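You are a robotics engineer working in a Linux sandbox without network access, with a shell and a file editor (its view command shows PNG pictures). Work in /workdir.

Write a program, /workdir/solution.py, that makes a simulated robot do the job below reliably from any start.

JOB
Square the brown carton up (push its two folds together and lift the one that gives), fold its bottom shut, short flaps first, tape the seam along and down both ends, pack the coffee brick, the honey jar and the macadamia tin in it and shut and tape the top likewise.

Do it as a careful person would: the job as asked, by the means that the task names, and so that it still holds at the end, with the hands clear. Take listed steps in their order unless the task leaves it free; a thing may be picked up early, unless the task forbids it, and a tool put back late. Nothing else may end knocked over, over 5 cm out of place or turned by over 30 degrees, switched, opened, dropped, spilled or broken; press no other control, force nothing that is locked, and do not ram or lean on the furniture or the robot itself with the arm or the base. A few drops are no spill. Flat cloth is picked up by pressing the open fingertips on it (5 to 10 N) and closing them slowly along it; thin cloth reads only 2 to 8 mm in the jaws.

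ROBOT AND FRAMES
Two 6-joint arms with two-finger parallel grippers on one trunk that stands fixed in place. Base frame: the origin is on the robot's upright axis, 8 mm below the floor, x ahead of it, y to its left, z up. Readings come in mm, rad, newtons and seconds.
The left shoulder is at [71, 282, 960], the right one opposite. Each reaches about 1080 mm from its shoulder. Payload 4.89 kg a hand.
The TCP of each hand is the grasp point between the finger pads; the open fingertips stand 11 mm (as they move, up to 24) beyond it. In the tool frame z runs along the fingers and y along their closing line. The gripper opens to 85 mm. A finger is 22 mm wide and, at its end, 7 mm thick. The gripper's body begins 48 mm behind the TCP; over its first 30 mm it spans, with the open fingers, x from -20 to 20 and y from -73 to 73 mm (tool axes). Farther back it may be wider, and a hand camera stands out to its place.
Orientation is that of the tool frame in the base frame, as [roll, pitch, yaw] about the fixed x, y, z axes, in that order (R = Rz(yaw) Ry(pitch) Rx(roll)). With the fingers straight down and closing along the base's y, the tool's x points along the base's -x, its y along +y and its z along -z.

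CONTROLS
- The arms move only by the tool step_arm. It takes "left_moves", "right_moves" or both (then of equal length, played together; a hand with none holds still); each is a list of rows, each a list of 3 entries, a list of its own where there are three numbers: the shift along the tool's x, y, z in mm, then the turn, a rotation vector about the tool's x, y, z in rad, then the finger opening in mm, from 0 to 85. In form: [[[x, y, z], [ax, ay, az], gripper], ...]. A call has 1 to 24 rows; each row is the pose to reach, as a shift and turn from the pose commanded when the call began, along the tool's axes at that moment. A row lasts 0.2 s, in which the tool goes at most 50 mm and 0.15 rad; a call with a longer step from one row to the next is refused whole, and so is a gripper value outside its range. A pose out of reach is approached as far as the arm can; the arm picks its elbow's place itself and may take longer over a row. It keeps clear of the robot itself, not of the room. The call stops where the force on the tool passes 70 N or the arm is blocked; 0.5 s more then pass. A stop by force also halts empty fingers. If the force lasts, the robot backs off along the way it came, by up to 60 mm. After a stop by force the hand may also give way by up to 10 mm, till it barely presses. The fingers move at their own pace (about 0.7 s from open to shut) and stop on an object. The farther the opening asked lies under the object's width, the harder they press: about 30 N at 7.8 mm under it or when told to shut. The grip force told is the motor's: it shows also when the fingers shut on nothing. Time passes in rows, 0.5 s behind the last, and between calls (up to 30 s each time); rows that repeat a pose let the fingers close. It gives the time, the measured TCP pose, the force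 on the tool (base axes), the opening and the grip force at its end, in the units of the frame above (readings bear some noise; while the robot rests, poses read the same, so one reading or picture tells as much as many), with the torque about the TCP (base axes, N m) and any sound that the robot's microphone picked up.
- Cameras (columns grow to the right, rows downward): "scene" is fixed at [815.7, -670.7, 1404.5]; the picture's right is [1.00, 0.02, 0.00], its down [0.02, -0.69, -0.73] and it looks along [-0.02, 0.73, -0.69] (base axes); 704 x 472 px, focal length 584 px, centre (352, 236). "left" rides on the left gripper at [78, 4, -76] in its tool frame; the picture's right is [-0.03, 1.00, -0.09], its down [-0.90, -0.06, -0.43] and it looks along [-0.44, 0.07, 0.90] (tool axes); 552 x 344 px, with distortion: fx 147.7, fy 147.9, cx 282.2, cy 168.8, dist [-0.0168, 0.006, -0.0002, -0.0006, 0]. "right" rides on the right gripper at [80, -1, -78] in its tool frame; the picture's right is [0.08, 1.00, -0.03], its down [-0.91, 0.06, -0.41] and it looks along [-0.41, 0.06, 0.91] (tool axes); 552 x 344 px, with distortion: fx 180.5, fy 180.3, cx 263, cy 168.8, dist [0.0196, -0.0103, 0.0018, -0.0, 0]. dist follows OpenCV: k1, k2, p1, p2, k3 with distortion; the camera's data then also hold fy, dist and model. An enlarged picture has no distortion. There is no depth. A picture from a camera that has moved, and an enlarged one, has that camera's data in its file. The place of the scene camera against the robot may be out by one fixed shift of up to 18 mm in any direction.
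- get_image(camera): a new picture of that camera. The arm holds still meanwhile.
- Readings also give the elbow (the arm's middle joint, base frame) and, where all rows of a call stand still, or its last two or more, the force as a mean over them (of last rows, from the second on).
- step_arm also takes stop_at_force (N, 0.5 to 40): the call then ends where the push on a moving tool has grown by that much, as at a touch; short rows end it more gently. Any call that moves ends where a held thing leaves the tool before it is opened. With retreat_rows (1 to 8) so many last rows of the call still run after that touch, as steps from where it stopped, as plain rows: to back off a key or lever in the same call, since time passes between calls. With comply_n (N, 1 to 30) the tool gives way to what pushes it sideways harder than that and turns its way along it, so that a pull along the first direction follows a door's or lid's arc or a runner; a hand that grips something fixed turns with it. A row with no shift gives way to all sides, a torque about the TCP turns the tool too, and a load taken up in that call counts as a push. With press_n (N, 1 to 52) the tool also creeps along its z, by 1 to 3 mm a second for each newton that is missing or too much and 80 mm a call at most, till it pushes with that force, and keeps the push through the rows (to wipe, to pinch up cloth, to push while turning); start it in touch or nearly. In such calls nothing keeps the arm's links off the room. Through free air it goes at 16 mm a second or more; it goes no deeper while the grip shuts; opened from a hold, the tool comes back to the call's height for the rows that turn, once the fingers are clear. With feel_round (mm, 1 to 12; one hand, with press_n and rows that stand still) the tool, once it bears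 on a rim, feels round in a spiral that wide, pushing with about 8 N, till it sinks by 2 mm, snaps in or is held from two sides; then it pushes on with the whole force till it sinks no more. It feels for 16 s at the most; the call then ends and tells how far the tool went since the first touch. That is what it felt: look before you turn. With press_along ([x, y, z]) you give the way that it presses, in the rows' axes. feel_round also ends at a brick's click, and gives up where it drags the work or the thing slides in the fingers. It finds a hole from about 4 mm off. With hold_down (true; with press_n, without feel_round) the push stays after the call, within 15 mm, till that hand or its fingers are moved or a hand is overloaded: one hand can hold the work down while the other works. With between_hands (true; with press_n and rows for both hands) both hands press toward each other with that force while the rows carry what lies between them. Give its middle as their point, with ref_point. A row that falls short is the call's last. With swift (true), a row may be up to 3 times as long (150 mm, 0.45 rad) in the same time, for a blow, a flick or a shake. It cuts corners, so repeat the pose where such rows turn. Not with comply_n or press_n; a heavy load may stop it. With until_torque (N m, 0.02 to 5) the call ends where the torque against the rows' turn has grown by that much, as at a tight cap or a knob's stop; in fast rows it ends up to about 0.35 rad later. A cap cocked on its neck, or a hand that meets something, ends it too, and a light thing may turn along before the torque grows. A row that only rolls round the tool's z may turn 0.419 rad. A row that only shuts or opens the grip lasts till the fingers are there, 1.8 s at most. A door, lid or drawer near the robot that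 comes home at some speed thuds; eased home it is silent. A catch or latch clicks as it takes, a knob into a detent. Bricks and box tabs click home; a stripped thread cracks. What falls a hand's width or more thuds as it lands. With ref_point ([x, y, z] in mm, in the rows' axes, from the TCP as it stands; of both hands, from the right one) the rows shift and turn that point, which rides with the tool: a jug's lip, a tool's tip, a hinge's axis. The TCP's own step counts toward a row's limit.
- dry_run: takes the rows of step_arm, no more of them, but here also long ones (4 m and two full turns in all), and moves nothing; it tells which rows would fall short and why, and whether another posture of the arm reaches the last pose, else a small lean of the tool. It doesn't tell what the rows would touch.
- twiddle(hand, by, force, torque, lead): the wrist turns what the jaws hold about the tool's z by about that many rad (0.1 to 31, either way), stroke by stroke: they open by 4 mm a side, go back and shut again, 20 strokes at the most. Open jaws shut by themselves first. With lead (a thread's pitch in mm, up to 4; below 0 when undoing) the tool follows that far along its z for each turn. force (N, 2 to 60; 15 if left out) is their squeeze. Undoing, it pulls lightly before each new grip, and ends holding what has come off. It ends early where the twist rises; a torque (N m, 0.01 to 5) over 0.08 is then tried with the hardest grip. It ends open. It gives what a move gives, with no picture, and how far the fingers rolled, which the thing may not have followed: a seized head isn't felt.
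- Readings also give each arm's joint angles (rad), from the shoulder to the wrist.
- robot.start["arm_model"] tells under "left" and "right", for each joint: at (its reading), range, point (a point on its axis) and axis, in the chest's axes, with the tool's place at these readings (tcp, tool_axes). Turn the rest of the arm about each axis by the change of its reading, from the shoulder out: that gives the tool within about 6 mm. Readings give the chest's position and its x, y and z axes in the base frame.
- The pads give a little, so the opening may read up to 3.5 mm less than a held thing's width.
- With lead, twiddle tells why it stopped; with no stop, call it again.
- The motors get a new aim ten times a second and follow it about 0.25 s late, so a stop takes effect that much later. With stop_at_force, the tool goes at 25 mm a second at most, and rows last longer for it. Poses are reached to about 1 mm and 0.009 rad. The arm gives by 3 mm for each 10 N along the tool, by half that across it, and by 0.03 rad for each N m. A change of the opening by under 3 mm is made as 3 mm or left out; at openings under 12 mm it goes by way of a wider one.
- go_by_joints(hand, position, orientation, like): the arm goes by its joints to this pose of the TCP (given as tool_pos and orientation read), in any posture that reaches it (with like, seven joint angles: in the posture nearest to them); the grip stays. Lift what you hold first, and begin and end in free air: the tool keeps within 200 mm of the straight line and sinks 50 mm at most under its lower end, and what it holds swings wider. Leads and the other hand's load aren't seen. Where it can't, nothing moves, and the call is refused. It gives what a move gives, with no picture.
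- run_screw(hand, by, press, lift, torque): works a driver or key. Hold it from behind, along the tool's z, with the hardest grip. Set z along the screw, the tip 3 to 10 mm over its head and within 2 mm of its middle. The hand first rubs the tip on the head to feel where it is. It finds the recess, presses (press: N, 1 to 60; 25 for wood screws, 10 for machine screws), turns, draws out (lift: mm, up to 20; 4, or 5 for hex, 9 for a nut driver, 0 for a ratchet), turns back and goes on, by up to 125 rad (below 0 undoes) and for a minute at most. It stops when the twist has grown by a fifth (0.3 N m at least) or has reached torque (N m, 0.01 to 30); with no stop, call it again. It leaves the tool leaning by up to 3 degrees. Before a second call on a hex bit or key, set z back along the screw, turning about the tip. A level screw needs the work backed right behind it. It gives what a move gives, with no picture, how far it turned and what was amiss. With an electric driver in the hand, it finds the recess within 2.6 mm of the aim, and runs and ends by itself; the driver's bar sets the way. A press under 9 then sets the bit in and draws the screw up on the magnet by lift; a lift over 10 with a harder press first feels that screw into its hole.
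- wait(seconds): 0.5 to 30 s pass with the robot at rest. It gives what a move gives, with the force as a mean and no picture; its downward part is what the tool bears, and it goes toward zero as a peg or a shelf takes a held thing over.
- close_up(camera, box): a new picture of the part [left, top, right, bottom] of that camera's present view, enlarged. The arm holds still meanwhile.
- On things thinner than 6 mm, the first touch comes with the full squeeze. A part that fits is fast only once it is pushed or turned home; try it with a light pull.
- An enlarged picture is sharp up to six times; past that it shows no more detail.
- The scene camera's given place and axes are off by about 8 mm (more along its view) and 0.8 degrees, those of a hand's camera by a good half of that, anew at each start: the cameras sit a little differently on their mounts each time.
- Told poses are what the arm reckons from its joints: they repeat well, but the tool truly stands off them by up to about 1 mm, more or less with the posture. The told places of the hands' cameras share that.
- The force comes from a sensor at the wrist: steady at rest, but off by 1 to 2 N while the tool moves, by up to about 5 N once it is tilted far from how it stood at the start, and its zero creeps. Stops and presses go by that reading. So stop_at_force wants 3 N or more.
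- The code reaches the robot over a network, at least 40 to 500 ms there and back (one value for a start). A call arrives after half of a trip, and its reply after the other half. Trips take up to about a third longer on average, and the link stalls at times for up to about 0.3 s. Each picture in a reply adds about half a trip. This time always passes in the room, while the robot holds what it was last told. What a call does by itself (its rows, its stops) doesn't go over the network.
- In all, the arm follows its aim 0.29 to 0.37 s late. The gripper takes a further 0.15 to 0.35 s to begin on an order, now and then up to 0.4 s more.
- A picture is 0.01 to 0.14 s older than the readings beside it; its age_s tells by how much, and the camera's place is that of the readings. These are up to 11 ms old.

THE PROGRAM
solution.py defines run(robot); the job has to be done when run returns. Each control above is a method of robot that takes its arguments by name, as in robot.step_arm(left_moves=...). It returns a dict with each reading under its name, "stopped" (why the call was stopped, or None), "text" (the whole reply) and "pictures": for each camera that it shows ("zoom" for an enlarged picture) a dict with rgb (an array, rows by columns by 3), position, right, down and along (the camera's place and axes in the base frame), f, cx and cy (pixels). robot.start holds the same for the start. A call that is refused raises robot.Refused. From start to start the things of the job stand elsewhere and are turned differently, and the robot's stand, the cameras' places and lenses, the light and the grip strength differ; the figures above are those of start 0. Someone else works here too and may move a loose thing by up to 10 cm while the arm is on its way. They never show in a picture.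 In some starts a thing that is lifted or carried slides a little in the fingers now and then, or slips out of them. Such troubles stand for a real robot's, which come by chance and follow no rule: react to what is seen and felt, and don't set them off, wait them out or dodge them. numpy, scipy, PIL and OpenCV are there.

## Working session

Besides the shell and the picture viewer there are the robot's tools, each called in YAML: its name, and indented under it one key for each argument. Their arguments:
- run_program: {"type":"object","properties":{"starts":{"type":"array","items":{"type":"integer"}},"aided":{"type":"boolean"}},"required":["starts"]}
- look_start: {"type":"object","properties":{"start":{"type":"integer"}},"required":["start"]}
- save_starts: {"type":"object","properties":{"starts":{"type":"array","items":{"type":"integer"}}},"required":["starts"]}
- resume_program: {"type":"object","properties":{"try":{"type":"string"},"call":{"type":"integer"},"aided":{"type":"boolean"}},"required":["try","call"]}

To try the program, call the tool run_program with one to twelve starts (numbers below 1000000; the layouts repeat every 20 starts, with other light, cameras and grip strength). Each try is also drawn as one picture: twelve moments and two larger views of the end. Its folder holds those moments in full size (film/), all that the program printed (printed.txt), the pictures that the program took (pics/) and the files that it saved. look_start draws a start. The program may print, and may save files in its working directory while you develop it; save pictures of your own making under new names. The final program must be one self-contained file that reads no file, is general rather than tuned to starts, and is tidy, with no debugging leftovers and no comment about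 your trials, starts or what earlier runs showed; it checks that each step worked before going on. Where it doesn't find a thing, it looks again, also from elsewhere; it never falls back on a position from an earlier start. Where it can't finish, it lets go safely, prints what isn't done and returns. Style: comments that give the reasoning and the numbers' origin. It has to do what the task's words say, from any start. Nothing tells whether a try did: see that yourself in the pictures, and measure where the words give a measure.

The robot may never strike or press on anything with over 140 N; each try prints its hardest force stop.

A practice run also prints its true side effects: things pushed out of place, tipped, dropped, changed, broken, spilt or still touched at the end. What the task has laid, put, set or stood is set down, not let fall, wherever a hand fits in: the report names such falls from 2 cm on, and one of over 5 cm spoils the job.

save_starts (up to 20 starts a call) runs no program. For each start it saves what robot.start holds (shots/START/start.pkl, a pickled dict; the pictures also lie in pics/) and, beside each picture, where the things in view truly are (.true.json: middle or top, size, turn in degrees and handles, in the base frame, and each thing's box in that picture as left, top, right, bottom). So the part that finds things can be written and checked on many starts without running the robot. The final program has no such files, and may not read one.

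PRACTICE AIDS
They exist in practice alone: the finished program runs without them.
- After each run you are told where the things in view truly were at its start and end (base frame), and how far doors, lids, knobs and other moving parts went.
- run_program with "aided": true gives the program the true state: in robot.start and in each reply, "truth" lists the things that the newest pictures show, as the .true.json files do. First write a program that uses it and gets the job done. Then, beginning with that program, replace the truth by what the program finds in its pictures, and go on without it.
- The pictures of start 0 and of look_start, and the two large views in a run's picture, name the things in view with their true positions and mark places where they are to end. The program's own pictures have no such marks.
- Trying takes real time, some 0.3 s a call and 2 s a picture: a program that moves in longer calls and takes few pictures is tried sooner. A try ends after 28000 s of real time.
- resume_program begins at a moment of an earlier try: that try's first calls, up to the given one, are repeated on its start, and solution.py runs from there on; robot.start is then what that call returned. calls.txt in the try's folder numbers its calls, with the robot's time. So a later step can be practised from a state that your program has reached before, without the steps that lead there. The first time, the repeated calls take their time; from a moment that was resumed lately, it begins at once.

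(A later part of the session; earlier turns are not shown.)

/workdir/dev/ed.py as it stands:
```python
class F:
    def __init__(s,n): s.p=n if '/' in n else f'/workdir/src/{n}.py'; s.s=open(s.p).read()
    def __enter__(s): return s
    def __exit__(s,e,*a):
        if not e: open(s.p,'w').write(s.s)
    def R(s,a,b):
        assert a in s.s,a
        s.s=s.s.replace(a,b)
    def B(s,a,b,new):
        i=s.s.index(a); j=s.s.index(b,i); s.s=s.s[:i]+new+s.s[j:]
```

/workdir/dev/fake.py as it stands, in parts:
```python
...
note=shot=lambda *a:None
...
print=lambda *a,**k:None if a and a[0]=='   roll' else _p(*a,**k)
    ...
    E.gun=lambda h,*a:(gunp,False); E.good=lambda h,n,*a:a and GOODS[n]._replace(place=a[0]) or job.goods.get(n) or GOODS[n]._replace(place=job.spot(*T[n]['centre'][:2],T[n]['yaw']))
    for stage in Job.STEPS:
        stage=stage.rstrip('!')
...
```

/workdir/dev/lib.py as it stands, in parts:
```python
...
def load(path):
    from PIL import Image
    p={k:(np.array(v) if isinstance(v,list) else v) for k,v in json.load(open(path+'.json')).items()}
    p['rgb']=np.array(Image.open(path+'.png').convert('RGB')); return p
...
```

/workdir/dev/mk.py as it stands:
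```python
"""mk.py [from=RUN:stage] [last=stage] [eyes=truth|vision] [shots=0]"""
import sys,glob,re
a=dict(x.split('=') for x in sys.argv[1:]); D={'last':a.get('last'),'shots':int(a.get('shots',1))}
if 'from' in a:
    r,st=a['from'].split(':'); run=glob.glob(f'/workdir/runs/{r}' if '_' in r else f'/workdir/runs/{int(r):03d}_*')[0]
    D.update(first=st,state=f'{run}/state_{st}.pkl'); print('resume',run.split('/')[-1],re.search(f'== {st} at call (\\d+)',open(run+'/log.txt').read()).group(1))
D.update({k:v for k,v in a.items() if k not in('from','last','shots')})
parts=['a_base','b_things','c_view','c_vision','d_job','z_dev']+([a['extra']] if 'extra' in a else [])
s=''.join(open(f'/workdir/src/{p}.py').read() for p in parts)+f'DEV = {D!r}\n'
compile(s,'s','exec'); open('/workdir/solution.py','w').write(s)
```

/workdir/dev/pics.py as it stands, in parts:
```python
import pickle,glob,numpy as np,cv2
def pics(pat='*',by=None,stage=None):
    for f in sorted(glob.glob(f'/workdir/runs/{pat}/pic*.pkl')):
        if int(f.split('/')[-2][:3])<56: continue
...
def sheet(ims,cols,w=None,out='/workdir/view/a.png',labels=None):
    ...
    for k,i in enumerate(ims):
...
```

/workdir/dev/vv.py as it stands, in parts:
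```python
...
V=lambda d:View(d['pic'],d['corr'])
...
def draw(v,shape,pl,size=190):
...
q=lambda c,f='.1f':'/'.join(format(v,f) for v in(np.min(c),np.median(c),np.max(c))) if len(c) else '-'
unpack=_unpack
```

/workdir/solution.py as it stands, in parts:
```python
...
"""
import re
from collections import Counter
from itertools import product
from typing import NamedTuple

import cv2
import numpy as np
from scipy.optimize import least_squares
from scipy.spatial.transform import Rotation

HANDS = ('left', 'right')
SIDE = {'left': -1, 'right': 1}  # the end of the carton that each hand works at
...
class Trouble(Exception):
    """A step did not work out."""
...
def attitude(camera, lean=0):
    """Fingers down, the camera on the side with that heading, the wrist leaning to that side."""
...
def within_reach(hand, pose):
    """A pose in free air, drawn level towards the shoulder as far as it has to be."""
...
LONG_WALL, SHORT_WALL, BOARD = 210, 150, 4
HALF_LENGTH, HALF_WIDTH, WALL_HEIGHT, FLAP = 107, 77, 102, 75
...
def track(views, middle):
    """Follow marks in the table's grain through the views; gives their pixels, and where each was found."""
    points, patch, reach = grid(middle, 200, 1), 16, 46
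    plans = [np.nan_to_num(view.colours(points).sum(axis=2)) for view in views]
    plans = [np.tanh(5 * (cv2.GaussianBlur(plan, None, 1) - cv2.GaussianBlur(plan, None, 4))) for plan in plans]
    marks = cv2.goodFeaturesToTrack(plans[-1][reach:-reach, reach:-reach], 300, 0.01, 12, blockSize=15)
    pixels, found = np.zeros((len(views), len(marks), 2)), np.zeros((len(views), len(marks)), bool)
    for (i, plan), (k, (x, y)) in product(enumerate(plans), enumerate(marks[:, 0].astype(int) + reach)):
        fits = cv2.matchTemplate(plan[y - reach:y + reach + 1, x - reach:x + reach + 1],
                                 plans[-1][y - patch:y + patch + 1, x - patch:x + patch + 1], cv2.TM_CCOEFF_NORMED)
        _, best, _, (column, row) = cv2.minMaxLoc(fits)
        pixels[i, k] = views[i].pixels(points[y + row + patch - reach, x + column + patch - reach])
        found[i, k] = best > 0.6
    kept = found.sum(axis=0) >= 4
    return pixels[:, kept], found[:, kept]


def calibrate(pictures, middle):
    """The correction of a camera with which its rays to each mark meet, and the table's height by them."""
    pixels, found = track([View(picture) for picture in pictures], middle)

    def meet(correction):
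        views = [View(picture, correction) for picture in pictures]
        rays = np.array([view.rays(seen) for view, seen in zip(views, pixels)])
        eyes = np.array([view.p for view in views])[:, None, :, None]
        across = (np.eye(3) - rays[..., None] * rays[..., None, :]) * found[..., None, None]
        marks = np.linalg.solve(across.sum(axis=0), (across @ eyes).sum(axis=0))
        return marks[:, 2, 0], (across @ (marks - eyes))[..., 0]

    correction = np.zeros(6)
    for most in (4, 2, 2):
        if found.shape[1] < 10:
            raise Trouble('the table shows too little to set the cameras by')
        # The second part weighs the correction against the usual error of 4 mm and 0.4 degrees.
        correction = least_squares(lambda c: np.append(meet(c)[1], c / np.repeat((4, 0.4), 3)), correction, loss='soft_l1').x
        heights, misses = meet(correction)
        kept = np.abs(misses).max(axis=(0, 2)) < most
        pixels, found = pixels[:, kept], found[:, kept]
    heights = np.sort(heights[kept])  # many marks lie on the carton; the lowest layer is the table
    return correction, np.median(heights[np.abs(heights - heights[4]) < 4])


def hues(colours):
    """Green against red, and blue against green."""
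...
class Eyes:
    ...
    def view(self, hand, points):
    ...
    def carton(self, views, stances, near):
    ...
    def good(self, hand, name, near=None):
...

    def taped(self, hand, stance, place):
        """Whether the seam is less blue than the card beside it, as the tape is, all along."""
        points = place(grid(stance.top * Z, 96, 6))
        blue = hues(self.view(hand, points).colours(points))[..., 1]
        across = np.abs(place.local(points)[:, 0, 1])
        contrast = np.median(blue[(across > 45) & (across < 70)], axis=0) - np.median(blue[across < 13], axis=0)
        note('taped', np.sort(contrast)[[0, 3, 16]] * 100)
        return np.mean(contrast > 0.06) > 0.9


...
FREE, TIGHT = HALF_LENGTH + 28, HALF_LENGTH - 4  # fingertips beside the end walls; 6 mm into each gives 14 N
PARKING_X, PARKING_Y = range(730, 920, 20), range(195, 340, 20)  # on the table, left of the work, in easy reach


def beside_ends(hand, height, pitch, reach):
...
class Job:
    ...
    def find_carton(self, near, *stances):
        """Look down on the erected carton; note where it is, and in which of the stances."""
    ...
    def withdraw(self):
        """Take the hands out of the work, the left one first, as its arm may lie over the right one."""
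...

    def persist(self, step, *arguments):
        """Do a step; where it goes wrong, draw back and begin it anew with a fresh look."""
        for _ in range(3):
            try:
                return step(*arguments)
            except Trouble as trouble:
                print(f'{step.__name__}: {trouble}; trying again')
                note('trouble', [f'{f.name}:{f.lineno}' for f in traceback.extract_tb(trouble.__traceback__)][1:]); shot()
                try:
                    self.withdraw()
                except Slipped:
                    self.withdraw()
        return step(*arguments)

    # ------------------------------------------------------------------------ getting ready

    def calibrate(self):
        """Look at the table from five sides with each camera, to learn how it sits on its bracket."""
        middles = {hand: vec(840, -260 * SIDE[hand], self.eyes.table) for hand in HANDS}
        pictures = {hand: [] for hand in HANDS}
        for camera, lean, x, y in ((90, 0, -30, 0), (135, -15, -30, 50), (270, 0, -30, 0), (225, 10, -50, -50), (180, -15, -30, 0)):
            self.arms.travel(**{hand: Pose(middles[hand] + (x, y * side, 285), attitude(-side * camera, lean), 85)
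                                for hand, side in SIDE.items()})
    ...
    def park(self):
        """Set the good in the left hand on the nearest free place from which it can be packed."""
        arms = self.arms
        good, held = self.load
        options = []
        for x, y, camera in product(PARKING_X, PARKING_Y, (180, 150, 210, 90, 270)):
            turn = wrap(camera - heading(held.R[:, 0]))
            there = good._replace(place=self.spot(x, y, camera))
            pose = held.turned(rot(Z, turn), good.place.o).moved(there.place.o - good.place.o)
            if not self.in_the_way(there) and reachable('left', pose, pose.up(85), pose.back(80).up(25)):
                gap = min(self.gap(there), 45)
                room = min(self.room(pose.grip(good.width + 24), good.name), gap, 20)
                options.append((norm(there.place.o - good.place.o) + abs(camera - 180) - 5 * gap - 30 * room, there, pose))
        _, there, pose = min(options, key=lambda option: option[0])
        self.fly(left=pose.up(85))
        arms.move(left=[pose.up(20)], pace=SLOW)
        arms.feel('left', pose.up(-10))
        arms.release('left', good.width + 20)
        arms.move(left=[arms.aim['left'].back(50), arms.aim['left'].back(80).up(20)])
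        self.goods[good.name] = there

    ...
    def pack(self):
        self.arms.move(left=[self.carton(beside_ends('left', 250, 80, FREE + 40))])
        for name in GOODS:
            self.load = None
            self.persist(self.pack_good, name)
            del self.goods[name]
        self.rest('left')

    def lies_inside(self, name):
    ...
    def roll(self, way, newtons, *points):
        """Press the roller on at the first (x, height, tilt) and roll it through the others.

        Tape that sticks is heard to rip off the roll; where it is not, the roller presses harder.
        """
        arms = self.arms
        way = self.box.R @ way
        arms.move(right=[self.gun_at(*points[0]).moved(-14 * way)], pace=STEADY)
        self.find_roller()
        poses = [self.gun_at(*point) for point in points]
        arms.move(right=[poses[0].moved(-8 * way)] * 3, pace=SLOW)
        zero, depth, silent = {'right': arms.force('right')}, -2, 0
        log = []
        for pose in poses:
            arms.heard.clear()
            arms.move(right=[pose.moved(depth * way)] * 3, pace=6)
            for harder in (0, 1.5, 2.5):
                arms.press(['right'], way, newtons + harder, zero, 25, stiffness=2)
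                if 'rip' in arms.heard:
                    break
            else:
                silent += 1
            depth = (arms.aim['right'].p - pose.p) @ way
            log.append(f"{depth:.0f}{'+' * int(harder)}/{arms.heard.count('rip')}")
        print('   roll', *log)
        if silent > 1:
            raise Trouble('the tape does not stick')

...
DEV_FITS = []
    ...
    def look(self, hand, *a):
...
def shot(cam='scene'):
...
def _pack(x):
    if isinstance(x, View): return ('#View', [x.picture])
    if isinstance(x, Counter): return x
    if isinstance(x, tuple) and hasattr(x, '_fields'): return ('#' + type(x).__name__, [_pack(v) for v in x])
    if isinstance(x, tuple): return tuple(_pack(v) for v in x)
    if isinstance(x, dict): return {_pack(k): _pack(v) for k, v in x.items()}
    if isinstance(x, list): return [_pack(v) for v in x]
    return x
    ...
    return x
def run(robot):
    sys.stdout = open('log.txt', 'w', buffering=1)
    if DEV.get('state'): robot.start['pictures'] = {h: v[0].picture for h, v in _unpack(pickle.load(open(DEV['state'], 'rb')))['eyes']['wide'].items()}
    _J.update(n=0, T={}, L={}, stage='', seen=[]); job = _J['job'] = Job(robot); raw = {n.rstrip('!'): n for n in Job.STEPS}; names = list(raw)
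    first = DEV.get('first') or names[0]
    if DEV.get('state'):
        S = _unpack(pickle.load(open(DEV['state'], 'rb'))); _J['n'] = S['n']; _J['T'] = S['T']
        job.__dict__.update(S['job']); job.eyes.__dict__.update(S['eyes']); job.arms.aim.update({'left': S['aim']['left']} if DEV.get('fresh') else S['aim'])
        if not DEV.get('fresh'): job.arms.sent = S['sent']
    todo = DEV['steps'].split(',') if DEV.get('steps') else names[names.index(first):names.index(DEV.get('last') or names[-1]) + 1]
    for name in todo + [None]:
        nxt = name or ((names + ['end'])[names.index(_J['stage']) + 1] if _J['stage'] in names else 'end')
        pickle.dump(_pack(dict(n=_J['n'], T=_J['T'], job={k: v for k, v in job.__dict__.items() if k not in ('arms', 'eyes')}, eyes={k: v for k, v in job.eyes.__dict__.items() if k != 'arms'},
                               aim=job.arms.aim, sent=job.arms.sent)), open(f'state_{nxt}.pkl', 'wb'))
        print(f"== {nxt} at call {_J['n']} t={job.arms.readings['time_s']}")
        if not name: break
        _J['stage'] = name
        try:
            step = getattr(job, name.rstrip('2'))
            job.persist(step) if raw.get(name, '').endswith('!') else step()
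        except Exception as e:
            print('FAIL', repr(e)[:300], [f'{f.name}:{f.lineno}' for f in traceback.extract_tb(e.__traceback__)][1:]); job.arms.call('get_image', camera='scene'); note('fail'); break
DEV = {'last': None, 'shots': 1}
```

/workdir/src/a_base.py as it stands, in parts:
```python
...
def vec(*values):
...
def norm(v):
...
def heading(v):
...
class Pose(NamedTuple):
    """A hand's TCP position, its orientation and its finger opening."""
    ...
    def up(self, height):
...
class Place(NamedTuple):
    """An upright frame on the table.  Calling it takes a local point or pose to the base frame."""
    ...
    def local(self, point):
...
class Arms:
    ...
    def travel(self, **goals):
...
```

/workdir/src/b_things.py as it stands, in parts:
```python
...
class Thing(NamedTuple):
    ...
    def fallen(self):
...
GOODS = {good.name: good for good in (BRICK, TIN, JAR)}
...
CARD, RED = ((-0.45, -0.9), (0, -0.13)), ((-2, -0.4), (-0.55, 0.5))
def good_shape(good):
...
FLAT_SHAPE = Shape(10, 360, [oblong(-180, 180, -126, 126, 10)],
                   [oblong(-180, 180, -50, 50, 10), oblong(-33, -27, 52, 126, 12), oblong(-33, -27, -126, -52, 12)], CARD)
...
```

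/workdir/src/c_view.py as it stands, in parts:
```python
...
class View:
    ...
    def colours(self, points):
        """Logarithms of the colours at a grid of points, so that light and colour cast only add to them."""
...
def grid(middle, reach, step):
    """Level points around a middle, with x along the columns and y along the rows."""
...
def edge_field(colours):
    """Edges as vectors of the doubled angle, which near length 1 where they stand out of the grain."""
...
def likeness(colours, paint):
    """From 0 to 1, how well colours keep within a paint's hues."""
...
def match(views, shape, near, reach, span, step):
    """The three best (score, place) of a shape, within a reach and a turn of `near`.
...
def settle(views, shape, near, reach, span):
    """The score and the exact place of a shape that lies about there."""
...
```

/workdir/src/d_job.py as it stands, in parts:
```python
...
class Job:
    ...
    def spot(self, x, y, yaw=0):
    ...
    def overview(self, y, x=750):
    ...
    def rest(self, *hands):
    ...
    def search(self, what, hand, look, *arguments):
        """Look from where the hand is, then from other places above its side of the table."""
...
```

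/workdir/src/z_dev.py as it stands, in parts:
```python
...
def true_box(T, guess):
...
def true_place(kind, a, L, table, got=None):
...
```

```bash
cd /workdir && cat > /tmp/e.py <<'E'
from ed import F
with F('z_dev') as f:
    f.R('''def true_box(T, guess):
''','''def true_box(T, guess):
    if 'left wall' in T and 'right wall' in T:
        a, b = vec(*T['left wall']['centre']), vec(*T['right wall']['centre']); return (a + b) / 2, heading(b - a)
''')
E
PYTHONPATH=dev python3 /tmp/e.py; cd dev; time python3 vt.py '06[25]*' good 2>&1 | tail -12; cat > /tmp/a.py <<'E'
import sys; sys.path.insert(0,'/workdir/dev')
from vv import *
# inside looks: every good's shape against each wide picture
R={}
for d in pics('06[45]*',by='lies_inside'):
    if d['look']+1!=int(d['id'].split(':')[1]): continue
    near=unpack(d['args'])[1]; v=V(d)
    for n in GOODS:
        t=[t for t in d['truth'] if t['name']==n and norm(vec(*t['centre'][:2])-near.o[:2])<100]
        for f in [GOODS[n]]+[GOODS[n].fallen()]*GOODS[n].round:
            s=good_shape(f)
            for _,p in match([v],s,near,125,180,2.5+s.radius/100):
                sc,p=settle([v],s,p,30,90); ok=bool(t) and norm(vec(*t[0]['centre'][:2])-p.o[:2])<25
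                R.setdefault((n[-4:],f.round,ok),[]).append(sc)
for k in sorted(R): print(k,len(R[k]),q(R[k],'.2f'))
E
python3 /tmp/a.py
```

```text
062s2:496 tin 0 [56. 49.] [-3.9  2.6] 49
065s15:467 tin 0 [41. 77.] [-11.3   0.2] -178
065s15:472 tin 0 [41. 80.] [ 1.3 11.7] -89
065s15:485 tin 0 [44. 88.] [-2.1  2.4] 91
065s16:441 tin -1 [0. 0.] [ 171.6 -137.5] -99
065s16:446 tin 0 [0. 0.] [-48.5 -44.6] -99
065s16:451 tin -1 [26.  6.] [218.4  35.9] -99
065s16:456 tin 0 [64. 44.] [4.8 1. ] -99
ick 58 rank 0.00/0.00/0.00 score 0.68/0.74/0.81 alt 1.00/1.00/1.00 false 0.00/0.00/0.23 ex -3.41/-0.09/2.05 ey -3.28/-0.17/1.31 eyaw -1.24/0.00/1.43 t 0.17/0.25/0.32
tin 59 rank -1.00/0.00/0.00 score 0.00/0.82/0.85 alt nan/nan/nan false 0.00/0.29/0.50 ex -137.13/-0.09/218.40 ey -137.50/0.28/116.78 eyaw 0.00/0.00/0.00 t 0.18/0.43/0.74
jar 51 rank 0.00/0.00/0.00 score 0.62/0.75/0.82 alt 0.38/0.65/0.97 false 0.08/0.35/0.44 ex -1.96/0.05/1.70 ey -2.06/0.02/1.66 eyaw 0.00/0.00/0.00 t 0.27/0.49/0.61
(382, 1528, 3)
(' jar', False, False) 64 0.04/0.11/0.36
(' jar', False, True) 17 0.34/0.48/0.50
(' jar', True, False) 75 0.07/0.19/0.31
(' jar', True, True) 6 0.79/0.80/0.83
(' tin', False, False) 40 0.04/0.09/0.10
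(' tin', False, True) 41 0.10/0.48/0.82
(' tin', True, False) 60 0.03/0.16/0.32
(' tin', True, True) 21 0.33/0.79/0.83
('rick', False, False) 8 0.06/0.07/0.32
('rick', False, True) 73 0.52/0.79/0.83
real	1m2.861s
user	1m1.919s
sys	0m1.093s
```

```bash
cd /workdir/dev && cat > fp.py <<'E'
"false peaks for the goods in all wide pictures"
from vv import *
out=[]; seen=set()
for d in pics(sys.argv[1],by='good'):
    if d['look']+1!=int(d['id'].split(':')[1]) or 'search' not in d['by']: continue
    key=(d['id'].split(':')[0],tuple(d['pic']['position'].round(-1)),d['stage'])
    if key in seen: continue
    seen.add(key); v=V(d)
    P=Pose(*d['pose']['left']); sg=P.R@vec(-.2,0,1); c=P.p+P.R@vec(80,0,-80); z=d['table']
    near,reach=Place(c+sg*(z-c[2])/sg[2],0),.75*(c[2]-z)
    for n in GOODS:
        t=d['T'].get(n)
        for f in [GOODS[n]]+[GOODS[n].fallen()]*GOODS[n].round:
            s=good_shape(f)
            for _,p in match([v],s,near,reach,180,2.5+s.radius/100):
                if norm(vec(*t['centre'][:2])-p.o[:2])>60:
                    sc,p=settle([v],s,p,6,10); out.append((sc,f"{sc:.2f} {n[-3:]}{'' if f.round else 'L'} {d['id'][2:]}",v,s,p))
out.sort(key=lambda o:-o[0]); sheet([draw(*o[2:],size=130) for o in out[:18]],9,labels=[o[1] for o in out[:18]])
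E
time python3 fp.py '06[25]*'
```

```text
(262, 1179, 3)
real	0m41.255s
user	0m40.616s
sys	0m0.758s
```

View /workdir/view/a.png

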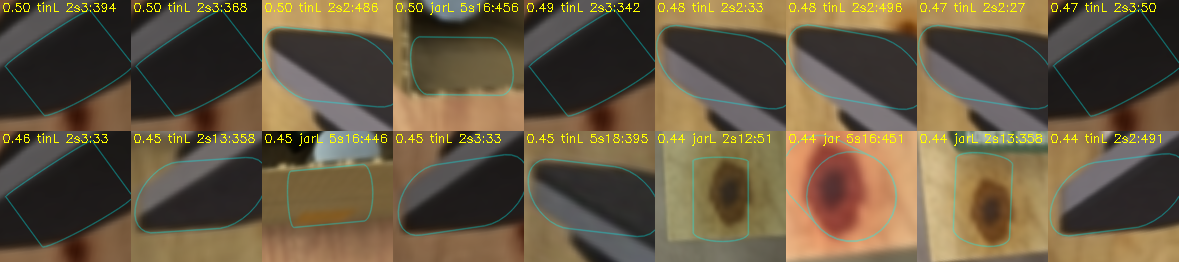

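```bash
cd /workdir && cat > /tmp/e.py <<'E'
from ed import F
with F('c_vision') as f:
    f.B("    best = int(np.argmax([score *","class Eyes",'''    scores = [score * (0.85 if i else 1) for i, (score, _) in enumerate(fits)]
    best = int(np.argmax(scores))
    return (best, fits[best][1]) if scores[best] > least else None


''')
    f.R("for form in forms], 0.45, near)","for form in forms], 0.48, near)")
E
PYTHONPATH=dev python3 /tmp/e.py; python3 - <<'E'
import pickle,glob,numpy as np
R={}
for f in sorted(glob.glob('/workdir/runs/0[56]*/seen.pkl')):
    if int(f.split('/')[-2][:3])<59: continue
    for s in pickle.load(open(f,'rb')):
        if s['found']: R.setdefault((s['what'],s['odd']),[]).append((max(s['sc'][-1]),f.split('/')[-2][1:].replace('_start','s')+':%d'%s['n']))
for k in sorted(R): print(k,len(R[k]),*[f'{a}@{b}' for a,b in sorted(R[k])[:4]],np.median([a for a,_ in R[k]]))
E
```

```text
('box106', False) 9 0.42@65s19:562 0.48@62s12:582 0.51@62s10:565 0.55@65s17:569 0.57
('box157', False) 48 0.27@65s19:142 0.28@65s19:136 0.29@62s10:136 0.29@62s10:142 0.39
('box177', False) 120 0.31@65s19:345 0.31@65s19:453 0.32@65s19:353 0.33@65s19:381 0.46
('box180', False) 25 0.44@65s19:302 0.45@65s19:295 0.48@62s10:304 0.49@62s10:297 0.59
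('box251', False) 36 0.31@65s19:161 0.31@65s19:181 0.32@65s19:167 0.33@62s12:177 0.425
('brick', False) 112 0.68@65s14:56 0.69@65s18:340 0.7@62s2:28 0.7@65s18:343 0.74
('flat', False) 48 0.25@65s19:86 0.28@62s10:86 0.31@62s11:86 0.32@62s10:23 0.41
('gun', False) 91 0.44@59s5:201 0.47@59s5:281 0.48@59s5:224 0.48@59s5:243 0.79
('gun', True) 9 0.67@60s5:233 0.71@60s5:213 0.73@61s5:275 0.75@60s5:195 0.75
('jar', False) 82 0.62@65s18:399 0.63@62s3:58 0.66@64s3:461 0.66@64s3:464 0.75
('tin', False) 93 0.56@62s2:497 0.57@62s2:499 0.57@62s2:538 0.57@62s2:540 0.82
('tin', True) 5 0.77@65s15:468 0.77@65s15:470 0.79@65s15:501 0.8@65s15:473 0.79
```

```bash
cd /workdir/dev && python3 vt.py '06[25]*' flat | tail -4; cat > /tmp/a.py <<'E'
import sys; sys.path.insert(0,'/workdir/dev')
from vv import *
ims=[]
for r,n in(('065_start19',86),('062_start10',86)):
    d=pickle.load(open(f'/workdir/runs/{r}/pic{n:04d}.pkl','rb')); v=V(d); t=true_place('flat',(),d['L'],d['table'])
    c=v.colours(grid(t.o+10*Z,280,2)); f=edge_field(c)
    ims+=[np.clip(np.nan_to_num(np.exp(c)-8),0,255).astype(np.uint8),(255*np.linalg.norm(f,axis=2)).astype(np.uint8)]
    print([ (round(float(s),2),t.local(p.o).round(),round(p.yaw-t.yaw)) for s,p in match([v],FLAT_SHAPE,t,160,80,4.7)],likeness(c,CARD).mean())
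sheet(ims,4)
E
python3 /tmp/a.py
```

```text
flat 48 rank 0.00/0.00/0.00 score 0.25/0.41/0.54 alt 1.00/1.00/1.00 false 0.16/0.22/0.30 ex -1.16/0.45/2.87 ey -2.01/-0.39/1.58 eyaw -0.46/0.16/0.77 t 0.88/0.95/1.02
[(0.22, array([0., 0., 0.]), 0), (0.14, array([ 3., 80.,  0.]), 0), (0.12, array([-146.,   -3.,    0.]), 2)] 0.6643288
[(0.25, array([3., 4., 0.]), 0), (0.14, array([ 4., 74.,  0.]), 2), (0.13, array([-164.,    3.,    0.]), 49)] 0.65613204
(281, 1124, 3)
```

View /workdir/view/a.png

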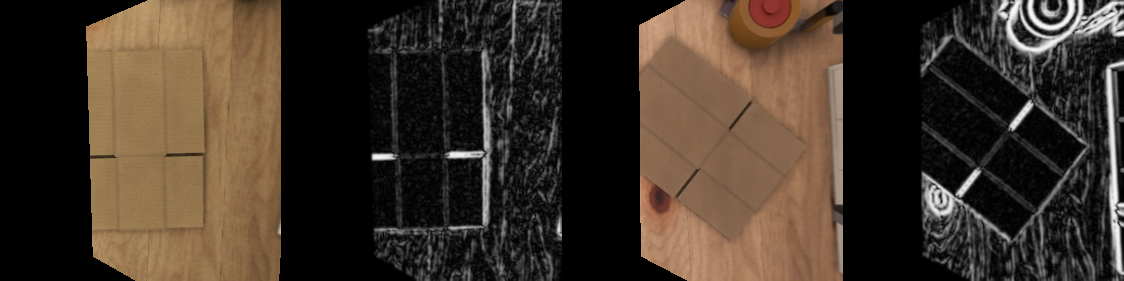

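```bash
cd /workdir && cat > /tmp/e.py <<'E'
from ed import F
with F('d_job') as f:
    f.R('''    def find_good(self, name):''','''    def find_flat(self, near):
        x, y, _ = near.o
        self.arms.travel(left=self.overview(270), right=self.overview(min(y - 20, -90), x - 80).up(-30))
        self.flat = self.search('carton', 'right', self.eyes.flat)
        return self.flat

    def find_good(self, name):''')
    f.R('''        arms.travel(left=self.overview(190), right=self.overview(-190))
        flat = self.search('carton', 'right', eyes.flat)
''','''        flat = self.find_flat(self.spot(790, -160))
''')
    f.R('''        arms.travel(right=self.overview(min(flat.o[1], -120)))
        self.flat = self.search('carton', 'right', eyes.flat)
        self.rest('right')
''','''        self.find_flat(flat)
        arms.travel(left=self.overview(190), right=self.overview(-450))
''')
    f.R('''            self.arms.travel(left=self.overview(270), right=self.overview(self.flat.o[1] - 20, 790).up(-50))
            flat = self.flat = self.search('carton', 'right', self.eyes.flat)
''','''            flat = self.find_flat(self.flat)
''')
with F('c_vision') as f:
    f.R("[FLAT_SHAPE], 0.25,","[FLAT_SHAPE], 0.23,")
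E
PYTHONPATH=dev python3 /tmp/e.py; python3 - <<'E'
import pickle,glob,numpy as np
for f in sorted(glob.glob('/workdir/runs/06[25]*/seen.pkl')):
    S=pickle.load(open(f,'rb'))
    print(f.split('/')[-2],[(s['n'],s['what'],s['by']) for s in S if not s['found'] and s['by']!='lies_inside'][:5],end=' ')
E
ls runs/065_start19/ | grep -v pkl; ls runs/065_start19/film
```

```text
062_start10 [] 062_start11 [] 062_start12 [] 062_start13 [] 062_start2 [(484, 'tin', 'search'), (489, 'tin', 'search'), (494, 'tin', 'search'), (525, 'tin', 'search'), (530, 'tin', 'search')] 062_start3 [] 065_start14 [] 065_start15 [] 065_start16 [(444, 'tin', 'search'), (449, 'tin', 'search'), (454, 'tin', 'search'), (485, 'tin', 'search'), (490, 'tin', 'search')] 065_start17 [] 065_start18 [] 065_start19 [] calls.txt
film
film.png
log.txt
pics
printed.txt
solution.py
00_0s.png
01_35s.png
02_73s.png
03_111s.png
04_163s.png
05_237s.png
06_368s.png
07_510s.png
08_675s.png
09_791s.png
10_927s.png
11_1063s.png
```

View /workdir/runs/065_start19/film.png

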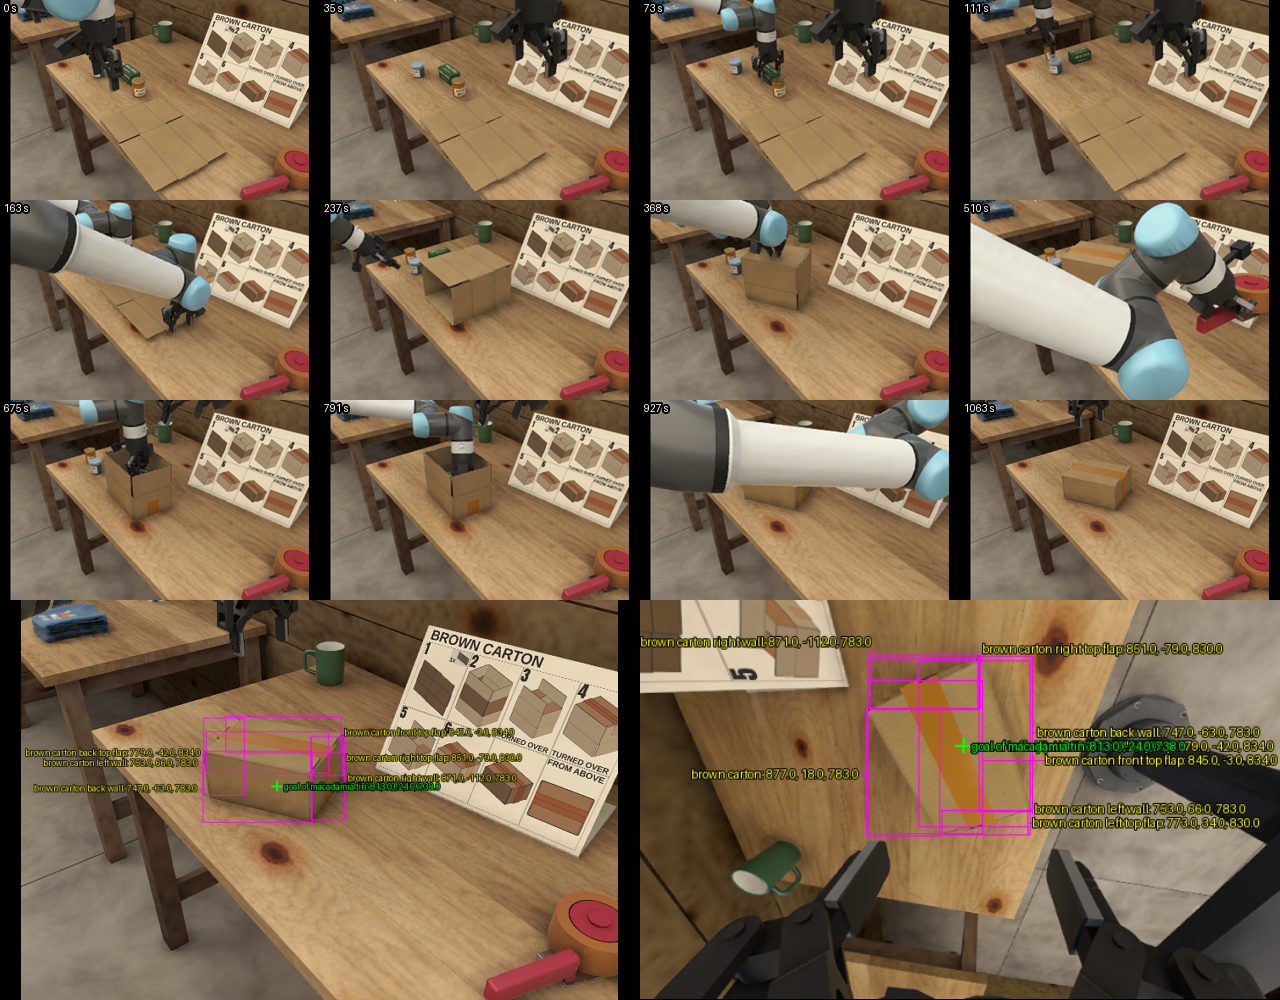

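```bash
cd /workdir && cp -r src old/src_065 && cat > /tmp/e.py <<'E'
from ed import F
with F('c_vision') as f:
    f.s=f.s[:f.s.index('    def taped(')]+'''    def taped(self, hand, place, first, last):
        """Whether a line on the carton is less blue than the card beside it, as the amber tape is, all along."""
        across = np.arange(-66, 67, 6)  # the tape reaches 24 mm to either side, the card 79
        points = place(np.linspace(first, last, round(norm(last - first) / 6)) + across[:, None, None] * Y)
        blue = hues(self.view(hand, points).colours(points))[..., 1]
        contrast = np.median(blue[np.abs(across) > 40], axis=0) - np.median(blue[np.abs(across) < 13], axis=0)
        note('taped', contrast.min() * 100, np.median(contrast) * 100)
        return np.mean(contrast > 0.035) > 0.7
'''
with F('c_view') as f:
    f.R('''    pixels, found = np.zeros((len(views)''','''    if marks is None:
        raise Trouble('the table shows no marks')
    pixels, found = np.zeros((len(views)''')
    f.R('''    for most in (4, 2, 2):
        if found.shape[1] < 10:
            raise Trouble('the table shows too little to set the cameras by')
''','''    for most in (4, 2, 2):  # marks whose rays miss each other by more were followed wrongly
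''')
    f.R('''        pixels, found = pixels[:, kept], found[:, kept]
    heights =''','''        if kept.sum() < 10:
            raise Trouble('the table shows too little to set the cameras by')
        pixels, found = pixels[:, kept], found[:, kept]
    heights =''')
with F('a_base') as f:
    f.R('from collections import Counter\n','')
with F('z_dev') as f:
    f.R('    if isinstance(x, Counter): return x\n','')
    f.R("in Job.STEPS}","in ('survey!', 'clear_table', 'square!', 'stand_up', 'fold_flaps!', 'tape!', 'turn_over', 'pack', 'fold_flaps2!', 'tape2!')}")
with F('d_job') as f:
    f.B('    def persist(self','    # ------------------------------------------------------------------------ getting ready','''    def recover(self):
        """Withdraw; if that is broken off too, as by a slip, go on from where the hands are then."""
        for _ in range(3):
            try:
                return self.withdraw()
            except Trouble as trouble:
                print(f'While drawing back, {trouble}.')

    def persist(self, step, *arguments):
        """Do a step; where it goes wrong, draw back and begin it anew with a fresh look."""
        for _ in range(RETRIES):
            try:
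                return step(*arguments)
            except Trouble as trouble:
                print(f'{step.__name__}: {trouble}; trying again.')
                note('trouble', [f'{f.name}:{f.lineno}' for f in traceback.extract_tb(trouble.__traceback__)][1:4])
                shot()
                self.recover()
        return step(*arguments)

''')
    f.R("in easy reach\n","in easy reach\nRETRIES = 5  # a thing may be moved, and then slip, several times within one step\n")
    f.R('''        _, there, pose = min(options''','''        if not options:
            raise Trouble(f'there is no free place for the {good.name}')
        _, there, pose = min(options''')
    f.R('; shot()','')
    f.R('''        log = []
''','')
    f.B('''            log.append(''','''        if silent > 1''','''            if harder and pose is not poses[0] or harder and way[2] > -0.5: note('roll', len(poses), depth, harder, silent)
''')
    f.s=f.s[:f.s.index("        self.rest('left')\n        self.find_carton(self.box")]+'''        if not self.taped():
            self.cut = False
            raise Trouble('the tape does not cover the seam and both ends')

    def taped(self):
        """Whether tape shows along the seam and at least 30 mm down both ends."""
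        arms, top, end = self.arms, self.stance.top, HALF_LENGTH + BOARD / 2
        self.rest('left')
        self.find_carton(self.box, self.stance)
        along = self.eyes.taped('right', self.carton, vec(-96, 0, top), vec(96, 0, top))
        views = {hand: Pose(vec(230 * side, 0, top + 140), attitude(90 - 90 * side, 10), 85) for hand, side in SIDE.items()}
        arms.travel(**{hand: within_reach(hand, self.carton(pose)) for hand, pose in views.items()})
        down = [self.eyes.taped(hand, self.carton, vec(end * side, 0, top - 10), vec(end * side, 0, top - 38))
                for hand, side in SIDE.items()]
        self.rest(*HANDS)
        return along and all(down)
'''
open('/workdir/src/z_final.py','w').write('''

def run(robot):
    job = Job(robot)
    plan = [
        ('find the things', job.persist, job.survey),
        ('make room for the carton', job.clear_table),
        ('square the carton up', job.persist, job.square),
        ('turn its bottom up', job.stand_up),
        ('fold the bottom shut', job.persist, job.fold_flaps),
        ('tape the bottom', job.persist, job.tape),
        ('turn the carton over', job.turn_over),
        ('pack the goods', job.pack),
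        ('fold the top shut', job.persist, job.fold_flaps),
        ('tape the top', job.persist, job.tape),
    ]
    for done, (_, step, *arguments) in enumerate(plan):
        try:
            step(*arguments)
        except Trouble as trouble:
            job.pinned = False  # so the left hand leaves the flaps, too
            job.recover()
            print(f'Stopped, because {trouble}.  Not done:', ', '.join(what for what, *_ in plan[done:]))
            return
    print('The carton is packed, shut and taped.')
''')
open('/workdir/dev/final.py','w').write('''import re
s=''.join(open(f'/workdir/src/{p}.py').read() for p in ('a_base','b_things','c_view','c_vision','d_job','z_final'))
s=re.sub(r'(?m)^ +(if .*: )?(note\\(|shot\\(|DEV_FITS).*\\n','',s)
assert not re.search(r'note\\(|shot\\(|DEV|_J\\b|traceback',s)
compile(s,'s','exec'); open('/workdir/solution.py','w').write(s); print(s.count('\\n'),'lines;',sum(len(l)>120 for l in s.split('\\n')),'long')
''')
E
PYTHONPATH=dev python3 /tmp/e.py; sed -i "s/for stage in Job.STEPS/for stage in ('survey', 'clear_table', 'square', 'stand_up', 'fold_flaps', 'tape', 'turn_over', 'pack', 'fold_flaps2', 'tape2')/" dev/fake.py; python3 dev/final.py; time python3 dev/fake.py 1 2 5 2>&1 | cut -c1-420; python3 dev/mk.py
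```

```text
1552 lines; 28 long
1 t 860; 2 t 865; 5 t 879; 
stretch 0.984 take:301<346l L2 | 0.984 take:304<346l L2 | 0.98 taped:792<781r L1 | 0.98 find_carton:98<434r L1 | 0.98 find_carton:98<454r L5 | 0.979 find_carton:98<789r L2 | 0.979 find_carton:98<402r L2
roll 172 take_gun:669<734r L5 | 172 take_gun:672<734r L5 | 172 return_gun:687<771r L5 | 172 return_gun:688<771r L5 | 172 return_gun:689<771r L5
table 16.2 by_the_ends:408<420l L1 | 16.4 clasp:418<437l L1 | 17.1 by_the_ends:408<420r L2 | 17.6 clasp:418<437r L2 | 28.8 square:394l L1
owncam 41.8 by_the_ends:408<420l L1 | 41.8 by_the_ends:408<440l L1 | 44.9 clasp:418<437l L1 | 82.2 calibrate:156<166l L1 | 82.2 calibrate:156<166r L1
things 10.5 square:389rgun L2 | 10.5 square:393rgun L2 | 10.5 square:394rgun L2 | 17.5 square:389rh L2 | 17.5 square:393rh L2
gap 99.5 square:396 grip-grip L1 | 106 square:398 grip-grip L1 | 144 square:393 w3-elbow L1 | 150 fly:315<212 grip-grip L1 | 150 drag:213<226 grip-grip L1
guntable 75.4 return_gun:686<771 L2 | 77 return_gun:687<771 L1
real	0m8.908s
user	0m8.938s
sys	0m0.034s
```

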